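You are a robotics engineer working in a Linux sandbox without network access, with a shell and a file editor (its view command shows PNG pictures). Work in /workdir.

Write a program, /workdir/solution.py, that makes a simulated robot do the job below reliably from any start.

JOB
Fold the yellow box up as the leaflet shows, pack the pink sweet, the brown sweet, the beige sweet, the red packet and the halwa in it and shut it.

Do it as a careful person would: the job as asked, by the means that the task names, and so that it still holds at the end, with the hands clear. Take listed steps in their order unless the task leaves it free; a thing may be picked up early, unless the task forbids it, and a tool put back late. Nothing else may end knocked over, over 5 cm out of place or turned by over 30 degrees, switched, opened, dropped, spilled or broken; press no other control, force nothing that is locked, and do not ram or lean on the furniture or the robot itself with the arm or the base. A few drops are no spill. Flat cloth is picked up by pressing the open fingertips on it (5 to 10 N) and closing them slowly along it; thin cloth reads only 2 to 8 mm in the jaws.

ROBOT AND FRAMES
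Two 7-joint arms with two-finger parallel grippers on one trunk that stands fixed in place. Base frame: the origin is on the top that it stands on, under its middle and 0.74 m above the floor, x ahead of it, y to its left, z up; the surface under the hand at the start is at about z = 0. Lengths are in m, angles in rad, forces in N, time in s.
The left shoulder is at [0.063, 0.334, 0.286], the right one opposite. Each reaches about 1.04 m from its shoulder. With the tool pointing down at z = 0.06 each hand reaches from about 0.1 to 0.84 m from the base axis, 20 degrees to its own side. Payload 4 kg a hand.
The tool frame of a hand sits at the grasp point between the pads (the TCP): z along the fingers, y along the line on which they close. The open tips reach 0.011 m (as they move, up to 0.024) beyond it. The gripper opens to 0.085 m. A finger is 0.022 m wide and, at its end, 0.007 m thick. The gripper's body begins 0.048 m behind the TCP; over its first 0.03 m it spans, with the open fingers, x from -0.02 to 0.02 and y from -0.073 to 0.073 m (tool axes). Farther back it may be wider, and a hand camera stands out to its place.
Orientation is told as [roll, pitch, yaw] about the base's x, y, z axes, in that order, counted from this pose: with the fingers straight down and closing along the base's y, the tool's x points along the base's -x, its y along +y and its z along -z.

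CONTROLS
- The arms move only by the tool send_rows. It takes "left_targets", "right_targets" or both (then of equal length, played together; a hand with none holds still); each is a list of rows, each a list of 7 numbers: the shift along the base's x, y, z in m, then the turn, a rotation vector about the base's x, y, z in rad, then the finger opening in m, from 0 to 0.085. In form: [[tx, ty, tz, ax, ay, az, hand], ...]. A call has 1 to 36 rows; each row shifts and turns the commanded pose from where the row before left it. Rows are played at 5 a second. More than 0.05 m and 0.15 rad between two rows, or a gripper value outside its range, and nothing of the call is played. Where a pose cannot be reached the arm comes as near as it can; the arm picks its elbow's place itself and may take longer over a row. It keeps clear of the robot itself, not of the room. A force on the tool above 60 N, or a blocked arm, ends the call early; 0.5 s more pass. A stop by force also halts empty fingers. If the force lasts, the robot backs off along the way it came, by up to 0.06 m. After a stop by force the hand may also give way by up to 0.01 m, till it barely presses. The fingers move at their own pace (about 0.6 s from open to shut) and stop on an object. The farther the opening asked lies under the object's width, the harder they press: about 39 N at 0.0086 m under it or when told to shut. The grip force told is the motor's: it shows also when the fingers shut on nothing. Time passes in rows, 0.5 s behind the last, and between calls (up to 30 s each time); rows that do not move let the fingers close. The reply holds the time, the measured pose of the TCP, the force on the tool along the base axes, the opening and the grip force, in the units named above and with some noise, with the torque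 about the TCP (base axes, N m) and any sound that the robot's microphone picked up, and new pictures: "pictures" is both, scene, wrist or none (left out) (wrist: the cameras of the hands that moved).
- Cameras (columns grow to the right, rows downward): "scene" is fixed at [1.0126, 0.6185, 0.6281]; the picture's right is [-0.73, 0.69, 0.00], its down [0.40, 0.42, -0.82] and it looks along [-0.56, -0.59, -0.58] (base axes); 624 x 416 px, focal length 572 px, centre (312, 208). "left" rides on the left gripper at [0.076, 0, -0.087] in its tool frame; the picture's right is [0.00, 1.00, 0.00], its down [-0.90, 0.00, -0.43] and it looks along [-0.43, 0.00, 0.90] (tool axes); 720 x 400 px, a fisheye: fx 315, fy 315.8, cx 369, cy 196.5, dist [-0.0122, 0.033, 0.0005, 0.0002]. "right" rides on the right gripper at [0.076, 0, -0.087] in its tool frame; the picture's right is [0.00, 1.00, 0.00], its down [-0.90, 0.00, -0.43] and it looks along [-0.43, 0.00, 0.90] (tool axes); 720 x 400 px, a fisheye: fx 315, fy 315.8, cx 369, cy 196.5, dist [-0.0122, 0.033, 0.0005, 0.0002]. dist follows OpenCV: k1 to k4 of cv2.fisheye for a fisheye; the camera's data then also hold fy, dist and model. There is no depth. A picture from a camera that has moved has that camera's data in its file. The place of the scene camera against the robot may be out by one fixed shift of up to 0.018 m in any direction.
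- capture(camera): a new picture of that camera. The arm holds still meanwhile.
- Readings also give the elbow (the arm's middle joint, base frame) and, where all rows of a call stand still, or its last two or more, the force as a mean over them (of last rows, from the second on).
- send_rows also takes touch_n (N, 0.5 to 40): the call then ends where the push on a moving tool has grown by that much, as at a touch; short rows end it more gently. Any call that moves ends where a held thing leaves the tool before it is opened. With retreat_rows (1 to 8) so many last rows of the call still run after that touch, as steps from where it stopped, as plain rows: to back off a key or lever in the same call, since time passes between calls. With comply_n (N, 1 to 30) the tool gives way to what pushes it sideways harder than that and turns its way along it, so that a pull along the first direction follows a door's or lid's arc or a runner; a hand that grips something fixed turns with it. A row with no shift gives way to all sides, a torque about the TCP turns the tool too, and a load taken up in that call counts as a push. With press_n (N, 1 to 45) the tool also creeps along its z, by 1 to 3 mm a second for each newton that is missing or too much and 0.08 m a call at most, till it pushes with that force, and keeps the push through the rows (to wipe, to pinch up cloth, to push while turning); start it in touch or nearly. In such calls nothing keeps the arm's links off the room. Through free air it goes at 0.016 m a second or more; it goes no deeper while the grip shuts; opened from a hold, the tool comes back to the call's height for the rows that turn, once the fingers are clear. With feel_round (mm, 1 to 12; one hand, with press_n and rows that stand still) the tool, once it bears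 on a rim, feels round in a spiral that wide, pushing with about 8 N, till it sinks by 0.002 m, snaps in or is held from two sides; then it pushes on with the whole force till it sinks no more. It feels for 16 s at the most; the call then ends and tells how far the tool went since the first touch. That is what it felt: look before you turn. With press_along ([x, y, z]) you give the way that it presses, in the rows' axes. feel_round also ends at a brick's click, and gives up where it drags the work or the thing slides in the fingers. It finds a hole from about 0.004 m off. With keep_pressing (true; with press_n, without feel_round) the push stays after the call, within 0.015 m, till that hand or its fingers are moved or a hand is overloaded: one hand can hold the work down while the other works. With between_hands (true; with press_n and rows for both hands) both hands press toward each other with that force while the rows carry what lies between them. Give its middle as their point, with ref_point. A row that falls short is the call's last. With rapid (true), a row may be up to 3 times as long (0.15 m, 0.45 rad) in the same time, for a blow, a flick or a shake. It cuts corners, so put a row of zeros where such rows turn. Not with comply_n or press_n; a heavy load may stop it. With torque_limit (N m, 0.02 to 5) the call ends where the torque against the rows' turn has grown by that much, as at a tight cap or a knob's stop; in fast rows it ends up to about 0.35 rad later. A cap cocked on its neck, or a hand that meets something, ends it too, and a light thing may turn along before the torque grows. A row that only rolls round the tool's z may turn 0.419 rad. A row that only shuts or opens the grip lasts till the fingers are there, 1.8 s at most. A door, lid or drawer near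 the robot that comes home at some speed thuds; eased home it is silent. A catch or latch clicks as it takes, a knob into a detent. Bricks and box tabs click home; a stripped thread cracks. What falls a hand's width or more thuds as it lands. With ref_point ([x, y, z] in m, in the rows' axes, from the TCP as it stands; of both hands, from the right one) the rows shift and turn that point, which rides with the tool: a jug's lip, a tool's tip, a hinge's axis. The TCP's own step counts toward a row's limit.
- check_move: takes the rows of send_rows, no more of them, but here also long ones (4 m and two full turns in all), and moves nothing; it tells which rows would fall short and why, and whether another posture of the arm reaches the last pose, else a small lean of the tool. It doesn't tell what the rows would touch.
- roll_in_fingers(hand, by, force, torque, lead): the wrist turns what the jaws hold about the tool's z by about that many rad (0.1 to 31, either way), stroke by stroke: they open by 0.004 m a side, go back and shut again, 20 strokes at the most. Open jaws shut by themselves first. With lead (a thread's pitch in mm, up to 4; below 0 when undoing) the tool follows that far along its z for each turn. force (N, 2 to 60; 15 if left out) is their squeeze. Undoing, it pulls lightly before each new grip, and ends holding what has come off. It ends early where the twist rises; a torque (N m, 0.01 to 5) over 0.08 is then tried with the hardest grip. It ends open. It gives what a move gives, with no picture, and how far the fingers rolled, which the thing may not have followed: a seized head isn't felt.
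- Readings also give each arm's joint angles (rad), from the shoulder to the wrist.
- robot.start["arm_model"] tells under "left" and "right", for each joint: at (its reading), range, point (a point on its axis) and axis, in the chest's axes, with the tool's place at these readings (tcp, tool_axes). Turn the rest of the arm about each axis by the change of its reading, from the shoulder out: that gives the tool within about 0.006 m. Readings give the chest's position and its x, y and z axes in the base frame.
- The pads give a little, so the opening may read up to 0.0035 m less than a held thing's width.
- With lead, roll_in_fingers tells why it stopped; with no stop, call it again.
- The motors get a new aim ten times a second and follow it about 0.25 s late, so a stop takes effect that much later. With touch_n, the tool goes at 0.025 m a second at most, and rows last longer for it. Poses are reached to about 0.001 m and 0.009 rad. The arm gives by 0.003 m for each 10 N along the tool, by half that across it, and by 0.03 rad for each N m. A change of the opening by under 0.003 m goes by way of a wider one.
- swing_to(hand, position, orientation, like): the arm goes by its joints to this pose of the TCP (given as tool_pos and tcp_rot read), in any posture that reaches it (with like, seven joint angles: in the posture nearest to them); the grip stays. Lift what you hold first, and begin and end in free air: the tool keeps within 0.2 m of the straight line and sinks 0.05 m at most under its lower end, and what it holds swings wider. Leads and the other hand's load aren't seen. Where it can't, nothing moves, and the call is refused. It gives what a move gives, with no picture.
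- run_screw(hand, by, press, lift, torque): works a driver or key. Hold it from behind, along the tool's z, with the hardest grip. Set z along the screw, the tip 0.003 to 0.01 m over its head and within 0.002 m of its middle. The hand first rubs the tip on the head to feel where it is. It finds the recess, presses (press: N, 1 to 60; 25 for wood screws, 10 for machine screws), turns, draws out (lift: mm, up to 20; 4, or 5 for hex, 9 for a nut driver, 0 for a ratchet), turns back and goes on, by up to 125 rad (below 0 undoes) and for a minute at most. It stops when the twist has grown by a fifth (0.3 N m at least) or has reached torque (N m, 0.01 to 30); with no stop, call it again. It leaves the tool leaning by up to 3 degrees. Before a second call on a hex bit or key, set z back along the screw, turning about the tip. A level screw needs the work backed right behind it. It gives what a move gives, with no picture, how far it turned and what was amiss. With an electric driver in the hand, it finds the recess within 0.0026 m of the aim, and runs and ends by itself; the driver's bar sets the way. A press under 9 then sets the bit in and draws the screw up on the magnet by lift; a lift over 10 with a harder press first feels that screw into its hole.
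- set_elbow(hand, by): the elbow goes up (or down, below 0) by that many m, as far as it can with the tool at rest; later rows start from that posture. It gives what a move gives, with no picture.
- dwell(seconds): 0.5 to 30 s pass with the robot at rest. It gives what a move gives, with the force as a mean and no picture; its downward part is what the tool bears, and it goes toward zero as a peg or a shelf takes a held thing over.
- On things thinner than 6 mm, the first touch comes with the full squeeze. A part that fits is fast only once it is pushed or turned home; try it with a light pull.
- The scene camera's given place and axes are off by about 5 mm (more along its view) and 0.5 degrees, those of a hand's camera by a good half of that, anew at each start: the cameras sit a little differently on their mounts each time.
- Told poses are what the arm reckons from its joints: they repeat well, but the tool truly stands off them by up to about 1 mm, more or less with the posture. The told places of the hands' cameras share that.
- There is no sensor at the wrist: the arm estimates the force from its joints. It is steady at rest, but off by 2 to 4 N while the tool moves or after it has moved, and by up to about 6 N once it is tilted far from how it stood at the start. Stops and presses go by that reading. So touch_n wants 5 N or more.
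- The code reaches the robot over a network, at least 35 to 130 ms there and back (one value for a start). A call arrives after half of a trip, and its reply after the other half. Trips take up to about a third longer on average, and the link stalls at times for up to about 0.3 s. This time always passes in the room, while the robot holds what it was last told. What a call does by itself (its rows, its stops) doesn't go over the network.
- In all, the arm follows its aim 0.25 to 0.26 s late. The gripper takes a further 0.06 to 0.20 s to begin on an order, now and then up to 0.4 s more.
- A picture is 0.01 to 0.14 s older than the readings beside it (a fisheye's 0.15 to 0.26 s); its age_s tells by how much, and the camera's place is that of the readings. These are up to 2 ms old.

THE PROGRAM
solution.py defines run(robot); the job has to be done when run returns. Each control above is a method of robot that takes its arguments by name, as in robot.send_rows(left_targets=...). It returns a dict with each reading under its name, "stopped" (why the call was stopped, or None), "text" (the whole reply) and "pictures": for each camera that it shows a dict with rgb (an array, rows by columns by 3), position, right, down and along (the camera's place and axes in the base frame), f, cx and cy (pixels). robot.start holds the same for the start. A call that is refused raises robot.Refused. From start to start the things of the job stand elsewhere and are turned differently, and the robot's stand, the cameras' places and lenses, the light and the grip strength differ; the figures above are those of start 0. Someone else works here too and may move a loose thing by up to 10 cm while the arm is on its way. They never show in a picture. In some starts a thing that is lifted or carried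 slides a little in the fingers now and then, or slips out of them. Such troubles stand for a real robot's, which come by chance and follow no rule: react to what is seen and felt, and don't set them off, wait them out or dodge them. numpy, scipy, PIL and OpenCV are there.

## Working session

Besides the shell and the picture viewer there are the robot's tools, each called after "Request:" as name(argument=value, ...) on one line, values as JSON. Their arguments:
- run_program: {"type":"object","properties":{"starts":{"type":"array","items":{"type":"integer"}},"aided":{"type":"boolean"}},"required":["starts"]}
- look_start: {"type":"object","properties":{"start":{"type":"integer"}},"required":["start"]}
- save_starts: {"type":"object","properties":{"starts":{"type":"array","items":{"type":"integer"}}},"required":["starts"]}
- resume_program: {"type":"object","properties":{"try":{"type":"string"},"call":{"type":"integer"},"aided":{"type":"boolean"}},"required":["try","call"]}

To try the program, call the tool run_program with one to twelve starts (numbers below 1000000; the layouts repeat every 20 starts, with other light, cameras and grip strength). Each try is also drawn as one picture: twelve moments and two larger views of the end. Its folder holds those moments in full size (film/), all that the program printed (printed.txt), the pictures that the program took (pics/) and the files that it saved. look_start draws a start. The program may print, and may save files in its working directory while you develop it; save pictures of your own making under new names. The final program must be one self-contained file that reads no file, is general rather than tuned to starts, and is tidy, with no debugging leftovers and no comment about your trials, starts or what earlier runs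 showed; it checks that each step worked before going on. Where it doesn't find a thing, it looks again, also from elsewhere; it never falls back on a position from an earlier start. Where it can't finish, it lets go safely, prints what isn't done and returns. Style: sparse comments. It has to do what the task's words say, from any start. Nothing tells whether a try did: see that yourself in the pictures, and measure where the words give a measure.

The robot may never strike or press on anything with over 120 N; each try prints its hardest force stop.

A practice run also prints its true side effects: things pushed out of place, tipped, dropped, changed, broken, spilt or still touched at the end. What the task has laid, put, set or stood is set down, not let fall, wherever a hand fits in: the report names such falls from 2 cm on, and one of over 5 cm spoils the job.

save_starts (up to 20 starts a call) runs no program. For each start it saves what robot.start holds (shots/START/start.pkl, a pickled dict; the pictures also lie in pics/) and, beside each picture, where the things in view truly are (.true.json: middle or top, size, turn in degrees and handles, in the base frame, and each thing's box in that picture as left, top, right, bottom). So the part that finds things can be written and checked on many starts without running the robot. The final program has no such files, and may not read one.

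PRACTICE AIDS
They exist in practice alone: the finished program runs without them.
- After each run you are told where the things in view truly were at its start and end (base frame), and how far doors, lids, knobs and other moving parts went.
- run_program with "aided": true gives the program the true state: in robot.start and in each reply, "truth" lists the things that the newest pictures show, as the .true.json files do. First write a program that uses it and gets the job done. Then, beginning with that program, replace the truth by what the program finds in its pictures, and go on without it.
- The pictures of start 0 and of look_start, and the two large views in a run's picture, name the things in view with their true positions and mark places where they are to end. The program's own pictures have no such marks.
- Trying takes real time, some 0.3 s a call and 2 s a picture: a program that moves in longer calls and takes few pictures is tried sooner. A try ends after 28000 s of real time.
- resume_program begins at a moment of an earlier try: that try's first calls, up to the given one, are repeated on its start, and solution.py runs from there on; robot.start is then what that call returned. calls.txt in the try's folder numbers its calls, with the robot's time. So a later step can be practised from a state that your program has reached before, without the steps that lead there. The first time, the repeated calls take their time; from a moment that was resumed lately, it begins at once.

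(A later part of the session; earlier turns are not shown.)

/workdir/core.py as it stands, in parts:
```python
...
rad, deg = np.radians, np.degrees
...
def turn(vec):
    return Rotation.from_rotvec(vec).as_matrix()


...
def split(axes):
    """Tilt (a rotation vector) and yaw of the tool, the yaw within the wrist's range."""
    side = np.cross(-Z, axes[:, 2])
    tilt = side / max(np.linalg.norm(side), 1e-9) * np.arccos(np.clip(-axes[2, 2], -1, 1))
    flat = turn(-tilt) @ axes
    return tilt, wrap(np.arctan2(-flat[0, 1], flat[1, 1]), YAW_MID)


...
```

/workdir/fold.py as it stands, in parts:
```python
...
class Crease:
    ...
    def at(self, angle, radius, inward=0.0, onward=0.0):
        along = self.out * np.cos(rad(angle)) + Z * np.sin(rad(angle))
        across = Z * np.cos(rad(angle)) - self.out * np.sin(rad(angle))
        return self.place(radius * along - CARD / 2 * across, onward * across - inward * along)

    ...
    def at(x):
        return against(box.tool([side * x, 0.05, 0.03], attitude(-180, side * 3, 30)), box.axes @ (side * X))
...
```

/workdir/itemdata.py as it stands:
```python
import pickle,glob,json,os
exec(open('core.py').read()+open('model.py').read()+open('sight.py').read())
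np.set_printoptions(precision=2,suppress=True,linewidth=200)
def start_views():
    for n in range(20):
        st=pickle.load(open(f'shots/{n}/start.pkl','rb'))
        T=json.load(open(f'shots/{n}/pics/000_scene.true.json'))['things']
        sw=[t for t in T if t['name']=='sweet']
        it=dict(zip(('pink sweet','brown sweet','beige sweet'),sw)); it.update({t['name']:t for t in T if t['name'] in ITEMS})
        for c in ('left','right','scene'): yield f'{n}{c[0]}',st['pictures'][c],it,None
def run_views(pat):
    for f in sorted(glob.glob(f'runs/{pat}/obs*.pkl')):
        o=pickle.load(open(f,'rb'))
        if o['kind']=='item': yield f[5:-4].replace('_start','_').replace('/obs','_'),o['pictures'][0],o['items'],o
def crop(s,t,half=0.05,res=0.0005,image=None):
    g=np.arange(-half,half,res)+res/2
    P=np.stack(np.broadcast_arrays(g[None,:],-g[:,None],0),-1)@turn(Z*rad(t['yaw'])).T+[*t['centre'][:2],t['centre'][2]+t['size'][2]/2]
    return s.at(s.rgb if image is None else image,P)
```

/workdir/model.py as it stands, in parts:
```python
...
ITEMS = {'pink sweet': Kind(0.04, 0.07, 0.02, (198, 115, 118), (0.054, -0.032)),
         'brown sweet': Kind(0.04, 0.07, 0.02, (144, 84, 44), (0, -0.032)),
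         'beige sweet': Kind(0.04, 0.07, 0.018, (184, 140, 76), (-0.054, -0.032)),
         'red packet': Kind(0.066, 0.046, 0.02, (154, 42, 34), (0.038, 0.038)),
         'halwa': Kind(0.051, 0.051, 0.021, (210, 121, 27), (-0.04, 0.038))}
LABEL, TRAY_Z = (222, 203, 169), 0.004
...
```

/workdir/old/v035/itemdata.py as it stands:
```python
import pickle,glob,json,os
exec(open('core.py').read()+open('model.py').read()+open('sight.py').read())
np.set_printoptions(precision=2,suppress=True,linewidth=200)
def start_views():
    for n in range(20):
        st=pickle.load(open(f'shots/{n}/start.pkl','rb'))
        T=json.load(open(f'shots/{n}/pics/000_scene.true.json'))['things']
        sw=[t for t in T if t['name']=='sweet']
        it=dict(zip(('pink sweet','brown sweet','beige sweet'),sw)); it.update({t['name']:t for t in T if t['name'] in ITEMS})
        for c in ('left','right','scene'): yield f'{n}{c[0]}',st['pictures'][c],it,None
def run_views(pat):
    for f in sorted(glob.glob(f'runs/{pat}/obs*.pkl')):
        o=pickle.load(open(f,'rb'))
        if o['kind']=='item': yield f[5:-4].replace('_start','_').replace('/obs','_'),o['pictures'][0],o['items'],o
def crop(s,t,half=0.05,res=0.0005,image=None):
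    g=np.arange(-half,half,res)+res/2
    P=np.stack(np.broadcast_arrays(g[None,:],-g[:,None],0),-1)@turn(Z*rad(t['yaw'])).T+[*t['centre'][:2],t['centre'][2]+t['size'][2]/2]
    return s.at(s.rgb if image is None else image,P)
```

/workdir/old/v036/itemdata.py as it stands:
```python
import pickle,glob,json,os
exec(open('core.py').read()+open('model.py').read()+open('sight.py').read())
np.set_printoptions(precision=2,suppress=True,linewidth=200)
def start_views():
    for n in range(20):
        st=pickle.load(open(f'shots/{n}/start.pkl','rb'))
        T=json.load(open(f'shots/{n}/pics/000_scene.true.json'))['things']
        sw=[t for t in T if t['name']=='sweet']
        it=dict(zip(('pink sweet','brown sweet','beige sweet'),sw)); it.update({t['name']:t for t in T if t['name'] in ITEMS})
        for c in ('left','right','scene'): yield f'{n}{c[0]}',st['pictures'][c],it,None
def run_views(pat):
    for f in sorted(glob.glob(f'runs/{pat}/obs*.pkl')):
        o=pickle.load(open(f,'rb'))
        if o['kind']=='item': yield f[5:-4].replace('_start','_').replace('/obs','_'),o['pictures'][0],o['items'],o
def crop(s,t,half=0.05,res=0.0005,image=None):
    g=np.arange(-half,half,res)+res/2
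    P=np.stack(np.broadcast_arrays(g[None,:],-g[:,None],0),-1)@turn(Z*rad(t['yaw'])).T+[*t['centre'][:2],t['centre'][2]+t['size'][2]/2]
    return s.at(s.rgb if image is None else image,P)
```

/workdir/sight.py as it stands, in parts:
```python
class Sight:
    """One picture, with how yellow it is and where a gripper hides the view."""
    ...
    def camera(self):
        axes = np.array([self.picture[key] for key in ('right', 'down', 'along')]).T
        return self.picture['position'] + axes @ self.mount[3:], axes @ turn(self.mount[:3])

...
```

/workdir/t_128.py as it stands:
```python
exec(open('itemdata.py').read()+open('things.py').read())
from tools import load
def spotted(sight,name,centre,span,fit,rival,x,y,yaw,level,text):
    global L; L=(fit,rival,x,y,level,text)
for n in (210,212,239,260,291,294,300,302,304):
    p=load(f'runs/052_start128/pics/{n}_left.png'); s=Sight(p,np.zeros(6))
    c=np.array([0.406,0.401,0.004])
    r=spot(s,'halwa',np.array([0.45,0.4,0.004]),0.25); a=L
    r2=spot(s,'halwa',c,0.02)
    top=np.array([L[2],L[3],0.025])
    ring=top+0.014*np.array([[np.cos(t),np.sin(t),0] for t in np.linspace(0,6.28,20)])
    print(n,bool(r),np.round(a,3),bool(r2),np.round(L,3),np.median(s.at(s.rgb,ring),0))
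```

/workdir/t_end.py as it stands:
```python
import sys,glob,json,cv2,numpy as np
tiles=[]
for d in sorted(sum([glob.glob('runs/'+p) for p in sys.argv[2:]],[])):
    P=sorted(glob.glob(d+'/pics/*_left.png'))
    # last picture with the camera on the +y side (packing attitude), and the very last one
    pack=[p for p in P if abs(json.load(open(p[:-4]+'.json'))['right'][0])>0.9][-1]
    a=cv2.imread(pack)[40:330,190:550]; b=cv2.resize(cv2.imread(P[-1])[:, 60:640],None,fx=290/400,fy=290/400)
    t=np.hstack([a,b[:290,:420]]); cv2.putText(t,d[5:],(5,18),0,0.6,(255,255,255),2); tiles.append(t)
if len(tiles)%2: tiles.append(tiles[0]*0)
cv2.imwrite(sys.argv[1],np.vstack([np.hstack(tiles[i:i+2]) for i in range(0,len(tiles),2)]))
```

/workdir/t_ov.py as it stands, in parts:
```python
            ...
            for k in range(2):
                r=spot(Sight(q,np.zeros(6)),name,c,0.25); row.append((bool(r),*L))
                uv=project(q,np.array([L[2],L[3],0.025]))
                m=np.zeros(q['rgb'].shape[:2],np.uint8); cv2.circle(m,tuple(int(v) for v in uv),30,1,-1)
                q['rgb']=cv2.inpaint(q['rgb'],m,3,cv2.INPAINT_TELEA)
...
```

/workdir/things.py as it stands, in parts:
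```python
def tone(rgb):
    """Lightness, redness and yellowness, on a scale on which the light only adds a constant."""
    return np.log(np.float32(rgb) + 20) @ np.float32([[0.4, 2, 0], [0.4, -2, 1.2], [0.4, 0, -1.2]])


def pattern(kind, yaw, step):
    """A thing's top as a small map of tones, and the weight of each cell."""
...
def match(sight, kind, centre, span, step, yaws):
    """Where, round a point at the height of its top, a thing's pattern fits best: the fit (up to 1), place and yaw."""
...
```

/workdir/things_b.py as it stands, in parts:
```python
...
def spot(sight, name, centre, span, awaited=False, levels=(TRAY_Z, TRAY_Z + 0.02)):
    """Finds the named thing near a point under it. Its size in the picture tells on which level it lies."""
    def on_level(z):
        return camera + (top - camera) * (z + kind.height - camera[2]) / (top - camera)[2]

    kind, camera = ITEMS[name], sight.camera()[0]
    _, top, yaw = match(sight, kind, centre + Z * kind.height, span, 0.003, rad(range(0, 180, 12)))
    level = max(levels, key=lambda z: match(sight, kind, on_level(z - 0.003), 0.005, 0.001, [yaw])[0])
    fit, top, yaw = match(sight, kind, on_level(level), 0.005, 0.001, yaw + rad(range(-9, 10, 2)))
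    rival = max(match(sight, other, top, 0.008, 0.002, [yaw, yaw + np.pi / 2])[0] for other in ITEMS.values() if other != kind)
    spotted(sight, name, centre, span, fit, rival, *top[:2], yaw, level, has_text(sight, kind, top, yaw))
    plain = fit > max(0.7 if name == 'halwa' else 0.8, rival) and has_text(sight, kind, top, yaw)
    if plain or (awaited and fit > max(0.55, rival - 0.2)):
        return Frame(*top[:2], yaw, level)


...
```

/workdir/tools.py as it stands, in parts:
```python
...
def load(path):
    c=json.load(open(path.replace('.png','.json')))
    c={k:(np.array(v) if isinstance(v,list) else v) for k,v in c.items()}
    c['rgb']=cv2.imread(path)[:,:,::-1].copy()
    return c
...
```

```bash
cd /workdir && cat > t_crops.py <<'EOF'
import sys
exec(open('itemdata.py').read()+open('things.py').read())
from tools import load
cv2.setNumThreads(1)
def spotted(sight,name,centre,span,fit,rival,x,y,yaw,level,text):
    global L; L=(fit,rival,x,y,level,text,yaw)
data=[]
def add(tag,s,it):
    for name,t in it.items():
        if name not in ITEMS or t.get('tilt',0)>5: continue
        c=np.array(t['centre']); kind=ITEMS[name]
        if c[2]>0.02: continue
        box=c+np.array([[x,y,0.01] for x in(-.03,0,.03) for y in (-.03,0,.03)])
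        if s.at(s.clear,box).min()<0.9 or (s.at(s.rgb,box).sum(-1)==0).any(): continue
        if np.hypot(*(c-s.camera()[0])[:2])>0.25: continue
        _,top,yaw=match(s,kind,np.r_[c[:2],0.004+kind.height],0.009,0.003,rad(range(0,180,12)))
        fit,top,yaw=match(s,kind,top,0.004,0.001,yaw+rad(range(-8,9,4)))
        cells=np.arange(-40,41)*0.001
        P=np.stack(np.meshgrid(top[0]+cells,top[1]+cells,top[2]),-1)[:,:,0]
        data.append(dict(tag=tag,name=name,z=s.camera()[0][2],inbox=c[1]<0.06,yaw=yaw,fit=fit,rgb=np.uint8(np.clip(s.at(s.rgb,P),0,255))))
for n in [*range(20),*range(200,260)]:
    st=pickle.load(open(f'shots/{n}/start.pkl','rb'))
    T=json.load(open(f'shots/{n}/pics/000_scene.true.json'))['things']
    sw=[t for t in T if t['name']=='sweet']
    it=dict(zip(('pink sweet','brown sweet','beige sweet'),sw)); it.update({t['name']:t for t in T if t['name'] in ITEMS})
    add(f's{n}',Sight(st['pictures']['left'],np.zeros(6)),it)
last=None
for tag,p,it,o in run_views('*'):
    if 'span' not in o: continue
    key=tuple(p['position'])
    if key==last: continue
    last=key
    if o['span']>0.2 or 0.1<o['span']<0.13 or o['span']<0.02: add(tag,Sight(p,o['mount']),it)
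    elif o['span']>0.03: add(tag,Sight(p,o['mount']),{k:v for k,v in it.items() if k==o['name']})
pickle.dump(data,open('v/crops.pkl','wb')); print(len(data))
EOF
time python3 t_crops.py
```

```text
1174
real	1m57.801s
user	1m43.975s
sys	0m4.098s
```

```bash
cd /workdir && cat > t_crop2.py <<'EOF'
exec(open('itemdata.py').read()+open('things.py').read())
D=pickle.load(open('v/crops.pkl','rb'))
for d in D: d['plan']=tone(cv2.GaussianBlur(np.float32(d['rgb']),(0,0),1.8))
def parts(d,kind,yaw):
    tones,weight=pattern(kind,yaw,0.001); usual=np.tensordot(weight,tones); tones=tones-usual
    mean=np.tensordot(weight,d['plan']); P=d['plan']-mean
    return 2*np.tensordot(weight,P*tones).sum(),np.tensordot(weight,P**2+tones**2).sum(),mean-usual
if __name__=='__main__':
  for name,kind in ITEMS.items():
    for label,sel in (('high tray',lambda d:d['z']>0.3 and not d['inbox']),('low tray',lambda d:d['z']<0.3 and not d['inbox']),('box',lambda d:d['inbox'])):
        R=[d for d in D if d['name']==name and sel(d)]
        if not R: continue
        Q=[parts(d,kind,d['yaw']) for d in R]; dm=np.array([q[2] for q in Q])
        print('%-12s %-9s %3d'%(name,label,len(R)),'fit',np.percentile([d['fit'] for d in R],[0,5,25,50]),'nocast',np.percentile([q[0]/q[1] for q in Q],[0,5,50]),'dm med',np.median(dm,0),'5%',np.percentile(dm,5,0),'95%',np.percentile(dm,95,0))
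EOF
python3 t_crop2.py
```

```text
pink sweet   high tray  54 fit [0.9  0.92 0.93 0.94] nocast [0.92 0.92 0.94] dm med [ 0.14 -0.11 -0.02] 5% [ 0.02 -0.22 -0.07] 95% [ 0.26 -0.01  0.05]
pink sweet   low tray   27 fit [0.89 0.89 0.91 0.92] nocast [0.89 0.89 0.92] dm med [ 0.03 -0.07  0.  ] 5% [-0.12 -0.15 -0.04] 95% [0.21 0.04 0.07]
pink sweet   box       187 fit [0.6  0.79 0.87 0.88] nocast [0.63 0.81 0.88] dm med [-0.27  0.01  0.08] 5% [-0.5  -0.13 -0.  ] 95% [0.06 0.14 0.15]
brown sweet  high tray  51 fit [0.65 0.95 0.96 0.96] nocast [0.66 0.95 0.96] dm med [ 0.16 -0.1  -0.05] 5% [ 0.04 -0.18 -0.09] 95% [0.28 0.03 0.03]
brown sweet  low tray   36 fit [0.45 0.58 0.9  0.94] nocast [0.45 0.61 0.94] dm med [ 0.05 -0.09 -0.04] 5% [-0.14 -0.26 -0.17] 95% [0.37 0.03 0.03]
brown sweet  box       130 fit [0.68 0.92 0.95 0.95] nocast [0.68 0.93 0.95] dm med [-0.24  0.01  0.11] 5% [-0.43 -0.1  -0.02] 95% [0.08 0.14 0.18]
beige sweet  high tray  54 fit [0.89 0.91 0.93 0.94] nocast [0.89 0.92 0.94] dm med [ 0.15 -0.07 -0.07] 5% [-0.01 -0.15 -0.11] 95% [0.26 0.03 0.  ]
beige sweet  low tray   60 fit [0.38 0.56 0.86 0.9 ] nocast [0.42 0.59 0.9 ] dm med [ 0.07 -0.05 -0.05] 5% [-0.1  -0.22 -0.21] 95% [0.31 0.06 0.02]
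beige sweet  box       103 fit [0.65 0.83 0.85 0.87] nocast [0.65 0.82 0.87] dm med [-0.21  0.03  0.03] 5% [-0.4  -0.08 -0.04] 95% [0.05 0.14 0.08]
red packet   high tray  81 fit [0.85 0.89 0.93 0.94] nocast [0.89 0.92 0.95] dm med [ 0.18 -0.24 -0.  ] 5% [ 0.05 -0.37 -0.04] 95% [ 0.32 -0.1   0.06]
red packet   low tray   45 fit [0.84 0.86 0.92 0.94] nocast [0.86 0.88 0.94] dm med [ 0.19 -0.25 -0.01] 5% [-0.02 -0.36 -0.04] 95% [ 0.3  -0.12  0.06]
red packet   box        91 fit [0.87 0.9  0.91 0.93] nocast [0.88 0.9  0.93] dm med [-0.22 -0.19  0.08] 5% [-0.46 -0.27  0.01] 95% [ 0.12 -0.09  0.15]
halwa        high tray 105 fit [0.62 0.71 0.81 0.85] nocast [0.69 0.76 0.86] dm med [ 0.18 -0.11 -0.02] 5% [ 0.02 -0.24 -0.15] 95% [0.35 0.01 0.1 ]
halwa        low tray   88 fit [0.11 0.66 0.84 0.87] nocast [0.38 0.79 0.87] dm med [ 0.13 -0.08  0.01] 5% [-0.05 -0.28 -0.21] 95% [0.35 0.03 0.11]
halwa        box        62 fit [0.71 0.72 0.77 0.82] nocast [0.7  0.72 0.82] dm med [-0.13 -0.03 -0.02] 5% [-0.36 -0.14 -0.13] 95% [0.13 0.08 0.14]
```

```bash
cd /workdir && cat > t_crop3.py <<'EOF'
exec(open('t_crop2.py').read().split("if __name__")[0])
def fit(d,kind,yaw,allow):
    s,v,dm=parts(d,kind,yaw); return s/(v+max((dm**2*[0.1,0.5,0.5]).sum()-allow,0))
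import functools
pattern0=pattern
@functools.lru_cache(4000)
def pat(kind,yaw): return pattern0(kind,yaw,0.001)
def pattern(kind,yaw,step):
    t,w=pat(kind,round(float(yaw),2)); return t.copy(),w
def report(colours,allow):
    K={n:(k._replace(colour=colours[n]) if n in colours else k) for n,k in ITEMS.items()}
    print(colours,allow)
    for name,kind in K.items():
        out=''
        for label,sel in (('high',lambda d:d['z']>0.3 and not d['inbox']),('low',lambda d:d['z']<0.3 and not d['inbox']),('box',lambda d:d['inbox'])):
            R=[d for d in D if d['name']==name and sel(d)][:90]
            F=np.array([[fit(d,kind,d['yaw'],allow),max(fit(d,o,d['yaw']+k*np.pi/2,allow) for o in K.values() if o!=kind for k in (0,1))] for d in R])
            out+=f" | {label} fit {np.percentile(F[:,0],[0,10,50])} lead {np.percentile(F[:,0]-F[:,1],[0,10,50])}"
        print('  %-11s'%name,out)
report({},0.03)
report({'halwa':(212,127,30),'red packet':(158,50,40)},0.03)
report({'halwa':(212,127,30),'red packet':(158,50,40),'brown sweet':(146,88,47),'pink sweet':(200,119,122),'beige sweet':(186,143,79)},0.03)
EOF
time python3 t_crop3.py
```

```text
{} 0.03
  pink sweet   | high fit [0.9  0.93 0.94] lead [0.22 0.28 0.31] | low fit [0.89 0.9  0.92] lead [0.2  0.23 0.27] | box fit [0.6  0.81 0.89] lead [-0.18  0.06  0.11]
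  brown sweet  | high fit [0.65 0.95 0.96] lead [-0.28  0.14  0.17] | low fit [0.45 0.73 0.94] lead [-0.26  0.05  0.17] | box fit [0.68 0.94 0.95] lead [-0.14  0.17  0.21]
  beige sweet  | high fit [0.89 0.93 0.94] lead [0.07 0.21 0.25] | low fit [0.38 0.68 0.9 ] lead [-0.03  0.13  0.22] | box fit [0.65 0.84 0.87] lead [-0.13  0.08  0.11]
  red packet   | high fit [0.85 0.91 0.94] lead [-0.01  0.11  0.19] | low fit [0.84 0.89 0.94] lead [0.11 0.14 0.19] | box fit [0.87 0.91 0.93] lead [0.09 0.11 0.16]
  halwa        | high fit [0.62 0.72 0.84] lead [0.71 0.79 0.95] | low fit [0.11 0.74 0.87] lead [0.14 0.85 0.97] | box fit [0.7  0.73 0.82] lead [0.56 0.61 0.68]
{'halwa': (212, 127, 30), 'red packet': (158, 50, 40)} 0.03
  pink sweet   | high fit [0.9  0.93 0.94] lead [0.22 0.28 0.31] | low fit [0.89 0.9  0.92] lead [0.2  0.23 0.27] | box fit [0.6  0.81 0.89] lead [-0.18  0.06  0.11]
  brown sweet  | high fit [0.65 0.95 0.96] lead [-0.28  0.14  0.17] | low fit [0.45 0.73 0.94] lead [-0.26  0.05  0.17] | box fit [0.68 0.94 0.95] lead [-0.14  0.17  0.21]
  beige sweet  | high fit [0.89 0.93 0.94] lead [0.07 0.21 0.25] | low fit [0.38 0.68 0.9 ] lead [-0.03  0.13  0.22] | box fit [0.65 0.84 0.87] lead [-0.13  0.08  0.11]
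  red packet   | high fit [0.9  0.94 0.95] lead [0.03 0.13 0.2 ] | low fit [0.88 0.91 0.95] lead [0.14 0.17 0.21] | box fit [0.9  0.93 0.94] lead [0.12 0.13 0.17]
  halwa        | high fit [0.67 0.75 0.84] lead [0.71 0.82 0.94] | low fit [0.12 0.77 0.85] lead [0.15 0.87 0.96] | box fit [0.65 0.72 0.81] lead [0.58 0.6  0.67]
{'halwa': (212, 127, 30), 'red packet': (158, 50, 40), 'brown sweet': (146, 88, 47), 'pink sweet': (200, 119, 122), 'beige sweet': (186, 143, 79)} 0.03
  pink sweet   | high fit [0.91 0.93 0.94] lead [0.23 0.28 0.3 ] | low fit [0.89 0.89 0.92] lead [0.2  0.23 0.27] | box fit [0.61 0.8  0.88] lead [-0.17  0.06  0.11]
  brown sweet  | high fit [0.65 0.95 0.96] lead [-0.28  0.17  0.2 ] | low fit [0.45 0.75 0.94] lead [-0.26  0.07  0.19] | box fit [0.68 0.93 0.94] lead [-0.14  0.19  0.23]
  beige sweet  | high fit [0.9  0.93 0.94] lead [0.07 0.18 0.22] | low fit [0.37 0.69 0.9 ] lead [-0.04  0.1   0.19] | box fit [0.63 0.83 0.86] lead [-0.15  0.05  0.08]
  red packet   | high fit [0.9  0.94 0.95] lead [0.05 0.16 0.23] | low fit [0.88 0.91 0.95] lead [0.17 0.19 0.24] | box fit [0.9  0.93 0.94] lead [0.14 0.16 0.2 ]
  halwa        | high fit [0.67 0.75 0.84] lead [0.7  0.81 0.93] | low fit [0.12 0.77 0.85] lead [0.15 0.85 0.95] | box fit [0.65 0.72 0.81] lead [0.58 0.6  0.67]
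real	0m4.090s
user	0m4.175s
sys	0m0.080s
```

```bash
cd /workdir && cp model.py old/model_v051.py && cp things.py old/things_v051.py && rm things_b.py && sed -i 's/(154, 42, 34)/(158, 50, 40)/; s/(210, 121, 27)/(212, 125, 29)/' model.py && sed -i "s/max(0.7 if name == 'halwa' else 0.8, rival)/max(0.58 if name == 'halwa' else 0.8, rival)/" things.py && diff model.py old/model_v051.py; diff things.py old/things_v051.py
python3 t_128.py
sed 's/if not (abs(j\[.right.\]\[0\])>0.95 and 0.35<j\[.position.\]\[2\]<0.38): continue/if not (j["position"][2]<0.2 and j["position"][1]>0.1): continue/; s/c=np.r_\[p\[.position.\]\[0\],p\[.position.\]\[1\]-0.076,0.004\]/c=p["position"]+p["along"]*(0.004-p["position"][2])\/p["along"][2]/; s/name,c,0.25)/name,c,0.12)/; s/),30,1,-1)/),75,1,-1)/' t_ov.py > t_ovlow.py
(python3 t_ov.py things.py halwa,red v/ov_a.pkl '046*' '047*' '051*' '052*') > v/a.txt 2>&1 &
python3 t_ovlow.py things.py halwa v/ov_b.pkl '051*' '052*' > v/b.txt 2>&1; wait; cat v/a.txt v/b.txt
```

```text
11,12c11,12
<          'red packet': Kind(0.066, 0.046, 0.02, (158, 50, 40), (0.038, 0.038)),
<          'halwa': Kind(0.051, 0.051, 0.021, (212, 125, 29), (-0.04, 0.038))}
---
>          'red packet': Kind(0.066, 0.046, 0.02, (154, 42, 34), (0.038, 0.038)),
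>          'halwa': Kind(0.051, 0.051, 0.021, (210, 121, 27), (-0.04, 0.038))}
66c66
<     plain = fit > max(0.58 if name == 'halwa' else 0.8, rival) and has_text(sight, kind, top, yaw)
---
>     plain = fit > max(0.7 if name == 'halwa' else 0.8, rival) and has_text(sight, kind, top, yaw)
210 True [ 0.69 -0.1   0.41  0.4   0.    1.  ] True [ 0.69 -0.1   0.41  0.4   0.    1.  ] [207.99 141.61  42.52]
212 True [ 0.66 -0.11  0.41  0.4   0.    1.  ] True [ 0.66 -0.11  0.41  0.4   0.    1.  ] [206.82 141.92  44.18]
239 True [ 0.68 -0.13  0.41  0.4   0.    1.  ] True [ 0.68 -0.13  0.41  0.4   0.    1.  ] [212.57 144.84  43.12]
260 True [ 0.69 -0.13  0.41  0.4   0.    1.  ] True [ 0.69 -0.13  0.41  0.4   0.    1.  ] [196.37 133.42  39.11]
291 True [ 0.69 -0.13  0.41  0.4   0.    1.  ] True [ 0.69 -0.13  0.41  0.4   0.    1.  ] [209.33 141.99  43.02]
294 True [ 0.67 -0.12  0.41  0.4   0.    1.  ] True [ 0.67 -0.12  0.41  0.4   0.    1.  ] [206.53 141.44  43.79]
300 True [ 0.66 -0.08  0.41  0.4   0.    1.  ] True [ 0.66 -0.08  0.41  0.4   0.    1.  ] [200.67 134.72  32.88]
302 True [ 0.68 -0.06  0.41  0.4   0.    1.  ] True [ 0.68 -0.06  0.41  0.4   0.    1.  ] [208.75 141.63  37.91]
304 False [ 0.54 -0.01  0.41  0.4   0.    1.  ] False [ 0.54 -0.01  0.41  0.4   0.    1.  ] [208.67 147.33  56.34]
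red packet 106 first found 63 hist [ 0  0  0  0  0  0 10  3  6  1  2  7  8  2  4  0  0  1 20 42]
   second found 0 hist [ 0  0  0  0  0  4  9  3  7  8 14 26 34  1  0  0  0  0  0  0] with text [ 0  0  0  0  0  0  0  0  0  0  6 14 33  1  0  0  0  0  0  0]
halwa 106 first found 86 hist [ 0  0  0  0  4  9  4  1  0  0  2  0  0  8  1 22 26 25  4  0]
   second found 0 hist [ 0  0  5 35 32 22  6  6  0  0  0  0  0  0  0  0  0  0  0  0] with text [ 0  0  5 35 32 22  6  6  0  0  0  0  0  0  0  0  0  0  0  0]
halwa 232 first found 131 hist [ 0  0  0 22 30 14 12  6  6  3  7  4  6  2 11 11 50 35 13  0]
   second found 0 hist [ 0  0 40 91 85 15  1  0  0  0  0  0  0  0  0  0  0  0  0  0] with text [ 0  0 36 89 83 14  1  0  0  0  0  0  0  0  0  0  0  0  0  0]
```

```bash
cd /workdir && cat > t_yel.py <<'EOF'
exec(open('itemdata.py').read())
rows=[]
for n in [*range(20),*range(200,260)]:
    st=pickle.load(open(f'shots/{n}/start.pkl','rb'))
    T=json.load(open(f'shots/{n}/pics/000_scene.true.json'))['things']
    b=[t for t in T if t['name']=='yellow box'][0]; c=np.array(b['centre']); R=turn(Z*rad(b['yaw']))
    g=np.stack(np.meshgrid(np.linspace(-.07,.07,15),np.linspace(-.06,.06,13),0),-1).reshape(-1,3)@R.T+c
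    w=np.stack(np.meshgrid(np.arange(0.36,0.72,0.01),np.arange(-0.3,0.6,0.01),0),-1).reshape(-1,3)
    l=(w-c)@R; tr=[t for t in T if t['name']=='sweet tray'][0]
    w=w[((abs(l[:,0])>0.17)|(abs(l[:,1])>0.36))&(np.linalg.norm(w-tr['centre'],axis=1)>0.2)]
    row=[n]
    for cam in ('left','right','scene'):
        s=Sight(st['pictures'][cam],np.zeros(6)); r,gg,bb=cv2.split(s.rgb); idx=(gg-0.3*r-0.7*bb)/(r+12)
        def val(P,q):
            ok=(s.at(s.clear,P)>0.9)&(s.at(s.rgb,P).sum(-1)>30)
            return np.percentile(s.at(idx,P)[ok],q) if ok.sum()>20 else np.nan
        row+=[val(g,20),val(w,80)]
    rows.append(row)
R=np.array(rows)
for i,n in enumerate(['left box','left wood','right box','right wood','scene box','scene wood']): print(n,np.nanpercentile(R[:,i+1],[0,5,50,95,100]),np.isfinite(R[:,i+1]).sum())
EOF
python3 t_yel.py
```

```text
Traceback (most recent call last):
  File "/workdir/t_yel.py", line 9, in <module>
    l=(w-c)@R; tr=[t for t in T if t['name']=='sweet tray'][0]
                  ~~~~~~~~~~~~~~~~~~~~~~~~~~~~~~~~~~~~~~~~~^^^
IndexError: list index out of range
```

```bash
cd /workdir && sed -i "s/tr=\[t for t in T if t\['name'\]=='sweet tray'\]\[0\]/tr=[t for t in T if t['name']=='sweet'][1]/; s/axis=1)>0.2)\]/axis=1)>0.23)]/" t_yel.py && python3 t_yel.py; cat t_cal.py; grep -n "def place_blank" -B60 -A50 fold.py | head -190
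```

```text
left box [0.26 0.27 0.29 0.31 0.31] 80
left wood [0.03 0.05 0.07 0.09 0.11] 80
right box [0.25 0.27 0.29 0.31 0.36] 80
right wood [0.03 0.06 0.08 0.09 0.12] 80
scene box [0.25 0.26 0.28 0.31 0.33] 80
scene wood [0.03 0.06 0.08 0.1  0.12] 80
import pickle,glob,time,sys
exec(open('core.py').read()+open('model.py').read()+open('sight.py').read())
np.set_printoptions(precision=2,suppress=True,linewidth=200)
F=BoxFinder()
def draw(sight,state,reach=3):
    im=cv2.resize(sight.picture['rgb'][:,:,::-1],None,fx=2,fy=2,interpolation=cv2.INTER_CUBIC)
    e=F.edges(sight,state,reach); H,W=sight.yellow.shape
    uv=sight.sample(np.float32(np.dstack(np.meshgrid(np.arange(W),np.arange(H)))),e.rays) if len(e.rays) else []
    for p,s in zip(uv,e.strength): cv2.circle(im,(int(p[0]*2+1),int(p[1]*2+1)),2,(255,0,0) if s>0.25 else (0,0,255),-1)
    return im
def calibrate(run):
    o=[o for o in (pickle.load(open(f,'rb')) for f in sorted(glob.glob(f'runs/{run}/obs*.pkl'))) if o['kind']=='calibrate'][0]
    mounts={h:np.zeros(6) for h in HANDS}
    sights=[Sight(p,mounts[p['name']]) for p in o['pictures']]
    st=np.r_[o['pose'],np.zeros(len(PLAN))]
    s0=F.refine(sights,st,0,(14,6))
    s1=F.refine(sights,s0,0,(8,4,3,2),list(mounts.values()))
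    return o,mounts,sights,s0,s1
if __name__=='__main__':
  res={}
  for n in (0,2,4,7,11,18):
    t=time.time(); o,mounts,sights,s0,s1=calibrate(f'030_start{n}')
    u=np.array([1000,1000,deg(1)])
    print(n,'before',(s0[:3]-o['pose'])*u,'after',(s1[:3]-o['pose'])*u,np.array(F.score(sights,s1)),*[np.r_[deg(m[:3]),m[3:]*1000] for m in mounts.values()],'%.1fs'%(time.time()-t))
    for s in sights:
        fo=F.card.fold(s1,s.camera()); e=F.edges(s,s1,4); P=np.einsum('nij,nj->ni',fo[0][F.card.owner[e.chosen]],F.card.rim[e.chosen])+fo[1][F.card.owner[e.chosen]]
        for c,off,stg,p in zip(e.chosen,e.offsets,e.strength,P):
            if stg>0.4 and F.card.rim[c][2]>0.002: res.setdefault((PANELS[F.card.owner[c]].replace('far ','').replace('near ',''),round(abs(F.card.rim[c][0])*1000),round(F.card.rim[c][1]*1000)),[]).append(off*np.linalg.norm(p)/s.f*1000)
  last=None
  for k in sorted(res):
    if len(res[k])<4: continue
    if k[0]!=last: print('\n'+k[0],end=': '); last=k[0]
    print('(%d,%d)%+.1f'%(k[1],k[2],np.median(res[k])),end=' ')
  cv2.imwrite('v/a.png',np.vstack([draw(s,s1)[:560] for s in sights[2:]]))
13-    """Counts tries for a loop that leaves on success."""
14-    yield from range(count)
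15-    raise Failed(failure)
16-
17-
18-def until(done, count, failure):
19-    for attempt in range(count):
20-        if done():
21-            return
22-        yield attempt
23-    if not done():
24-        raise Failed(failure)
25-
26-
27-def until_bent(box, panel, angle):
28-    return until(lambda: box.angle[panel] > angle, 4, f'the {panel} does not stay folded')
29-
30-
31-def inspect(arms, eyes, box, hand, y, expected={}, height=0.17, axes=ALONG, x=-0.01):
32-    """Looks where the box is and how the panels that were worked on stand, from other places if need be."""
33-    for dx, dy, dz in ((0, 0, 0), (0.03, 0.03, 0.03), (-0.02, -0.02, 0.08)):
34-        view = box.tool([x + dx, y + dy * (1 if hand == 'left' else -1), height + dz], axes)
35-        arms.go(hand, *arms.rise(hand, 0.1), in_reach(hand, view))
36-        arms.trim(hand)
37-        if eyes.follow(box, [eyes.look(hand)], expected, (None, NEARBY)):
38-            return
39-    if not eyes.follow(box, [eyes.look(camera) for camera in (hand, 'scene')], expected, (NEARBY, ANYWHERE)):
40-        raise Failed('the box cannot be made out')
41-
42-
43-def slide(arms, box, goal):
44-    """One stroke of dragging the card under two fingertips."""
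45-    spin = np.clip(1.5 * wrap(goal.yaw - box.yaw), -rad(64), rad(64))
46-    shift = 1.15 * (goal.origin - box.origin)
47-    steps = int(max(np.linalg.norm(shift) / 0.012, abs(spin) / 0.09)) + 2
48-    down, stroke = {}, {}
49-    for hand, side, axes in (('left', 1, attitude(-90, 0, 18)), ('right', -1, attitude(-270, 0, -18))):
50-        tips = [box.origin + t * shift + side * 0.11 * turn(Z * spin * (t - 0.5)) @ Y + Z * CARD
51-                for t in np.linspace(0, 1, steps + 1)]
52-        touch = [against(Pose(tip - axes[:, 2] * TIP, axes, 0), Z) for tip in tips]
53-        down[hand] = arms.over(hand, touch[0].shifted(Z * 0.002), 0.08)
54-        stroke[hand] = [pressing(hand, touch[0], -14 * Z)] * 2
55-        stroke[hand] += [pressing(hand, b, 6 * unit(b.pos - a.pos + 1e-6) - 14 * Z) for a, b in zip(touch, touch[1:])]
56-        stroke[hand] += [stroke[hand][-1], touch[-1], touch[-1].shifted(Z * 0.03)]
57-    arms.move(**down)
58-    arms.move(**stroke)
59-    box.put(*goal.origin[:2], box.yaw + spin / 1.5)
60-
61-
62-def survey(arms, eyes, box, yaws, height=0.2):
63-    poses = {}
64-    for hand, y, yaw in zip(HANDS, (0.05, -0.17), yaws):
65-        tip = box.origin * [0, 1, 0] + [0.55, y, height]
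66-        poses[hand] = arms.rise(hand, 0.08) + [in_reach(hand, Pose(tip + Z * TIP, attitude(yaw), 0))]
67-    arms.move(**poses)
68-    for hand in HANDS:
69-        arms.trim(hand)
70-    return [eyes.look(hand) for hand in HANDS]
71-
72-
73:def place_blank(arms, eyes, box):
74-    eyes.follow(box, [eyes.look('scene')], {}, [ANYWHERE])
75-    seen = True
76-    for _ in attempts(12, 'the blank cannot be found or slid to a free place'):
77-        sights = survey(arms, eyes, box, (-90, -270), 0.2 if seen else 0.28)
78-        seen = eyes.follow(box, sights, {})
79-        if not seen:
80-            eyes.follow(box, [eyes.look('scene')], {}, [ANYWHERE])
81-        elif np.linalg.norm(box.origin - FOLDING_PLACE.origin) < 0.008 and abs(box.yaw) < rad(3):
82-            break
83-        else:
84-            slide(arms, box, FOLDING_PLACE)
85-    eyes.calibrate(box, sights + survey(arms, eyes, box, (-180, -180)))
86-
87-
88-def hold(arms, hand, box, point, axes, force):
89-    """Pins the card down with the shut fingertips, unless they are there already."""
90-    touch = against(box.tool([*point, CARD], axes), Z)
91-    firm = pressing(hand, touch, box.axes @ force)
92-    if np.linalg.norm(firm.pos - arms.aim[hand].pos) > 0.008:
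93-        arms.go(hand, *arms.over(hand, touch.shifted(Z * 0.002), 0.08), *between(touch, firm, 0.008))
94-
95-
96-class Crease:
97-    """A level fold line, worked with the narrow side of the shut fingers."""
98-
99-    def __init__(self, hand, box, hinge, out, reach, axes, room=0.007):
100-        self.hand, self.box, self.out, self.reach, self.axes = hand, box, out, reach, axes
101-        self.hinge, self.clear = np.array([*hinge, HINGE_Z]), reach + room
102-
103-    def place(self, point, force=(0, 0, 0)):
104-        pose = self.box.tool(self.hinge + point, self.axes, x=-0.011 * np.sign(self.axes[:, 0] @ self.out))
105-        return pressing(self.hand, pose, self.box.axes @ force)
106-
107-    def at(self, angle, radius, inward=0.0, onward=0.0):
108-        along = self.out * np.cos(rad(angle)) + Z * np.sin(rad(angle))
109-        across = Z * np.cos(rad(angle)) - self.out * np.sin(rad(angle))
110-        return self.place(radius * along - CARD / 2 * across, onward * across - inward * along)
111-
112-    def beside(self, angle):
113-        r, a = self.reach, rad(angle)
114-        return self.place(self.out * (r * np.cos(a) + CARD / 2 * np.sin(a)) + Z * max(0.002, r * np.sin(a) - 0.012),
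115-                          -4 * self.out)
116-
117-
118-def prise(arms, crease, force, top=50):
119-    """Lifts a flat panel by friction on its edge, and lets it spring back to a slant."""
120-    hand, r = crease.hand, crease.reach
121-    poses = arms.over(hand, crease.at(0, crease.clear).shifted(Z * 0.002), 0.08)
122-    poses += [crease.at(0, r + 0.007), crease.at(0, r + 0.007, 0, -3), crease.at(0, r + 0.003, 0, -3)]
123-    poses += [crease.at(0, r, force * t, -3) for t in (0, 0.3, 0.6, 1, 1)]
```

```bash
cd /workdir && python3 t_end.py v/end.png '052_*' && cat > t_pk2.py <<'EOF'
# packing pictures of several tries, small, one band each
import sys,glob,json,cv2,numpy as np
bands=[]
for pat in sys.argv[2:]:
    d=glob.glob('runs/'+pat)[0]
    P=sorted(glob.glob(d+'/pics/*_left.png')); J=[json.load(open(p[:-4]+'.json')) for p in P]
    i=[k for k,j in enumerate(J) if k>8 and j['position'][2]>0.35][0]
    print(pat,'fold pictures',i,'right',len(glob.glob(d+'/pics/*_right.png')),'rest',len(P)-i)
    tiles=[]
    for p,j in list(zip(P,J))[i:]:
        t=cv2.resize(cv2.imread(p)[:,130:610],(180,150),interpolation=cv2.INTER_AREA)
        cv2.putText(t,d[-3:]+':'+p.split('/')[-1][:3],(3,12),0,0.42,(255,255,255),1); tiles.append(t)
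    while len(tiles)%10: tiles.append(tiles[0]*0)
    bands+=[np.hstack(tiles[k:k+10]) for k in range(0,len(tiles),10)]
cv2.imwrite(sys.argv[1],np.vstack(bands))
EOF
python3 t_pk2.py v/pk.png 052_start121 052_start122 052_start129
```

```text
052_start121 fold pictures 16 right 13 rest 30
052_start122 fold pictures 19 right 16 rest 32
052_start129 fold pictures 15 right 12 rest 35
```

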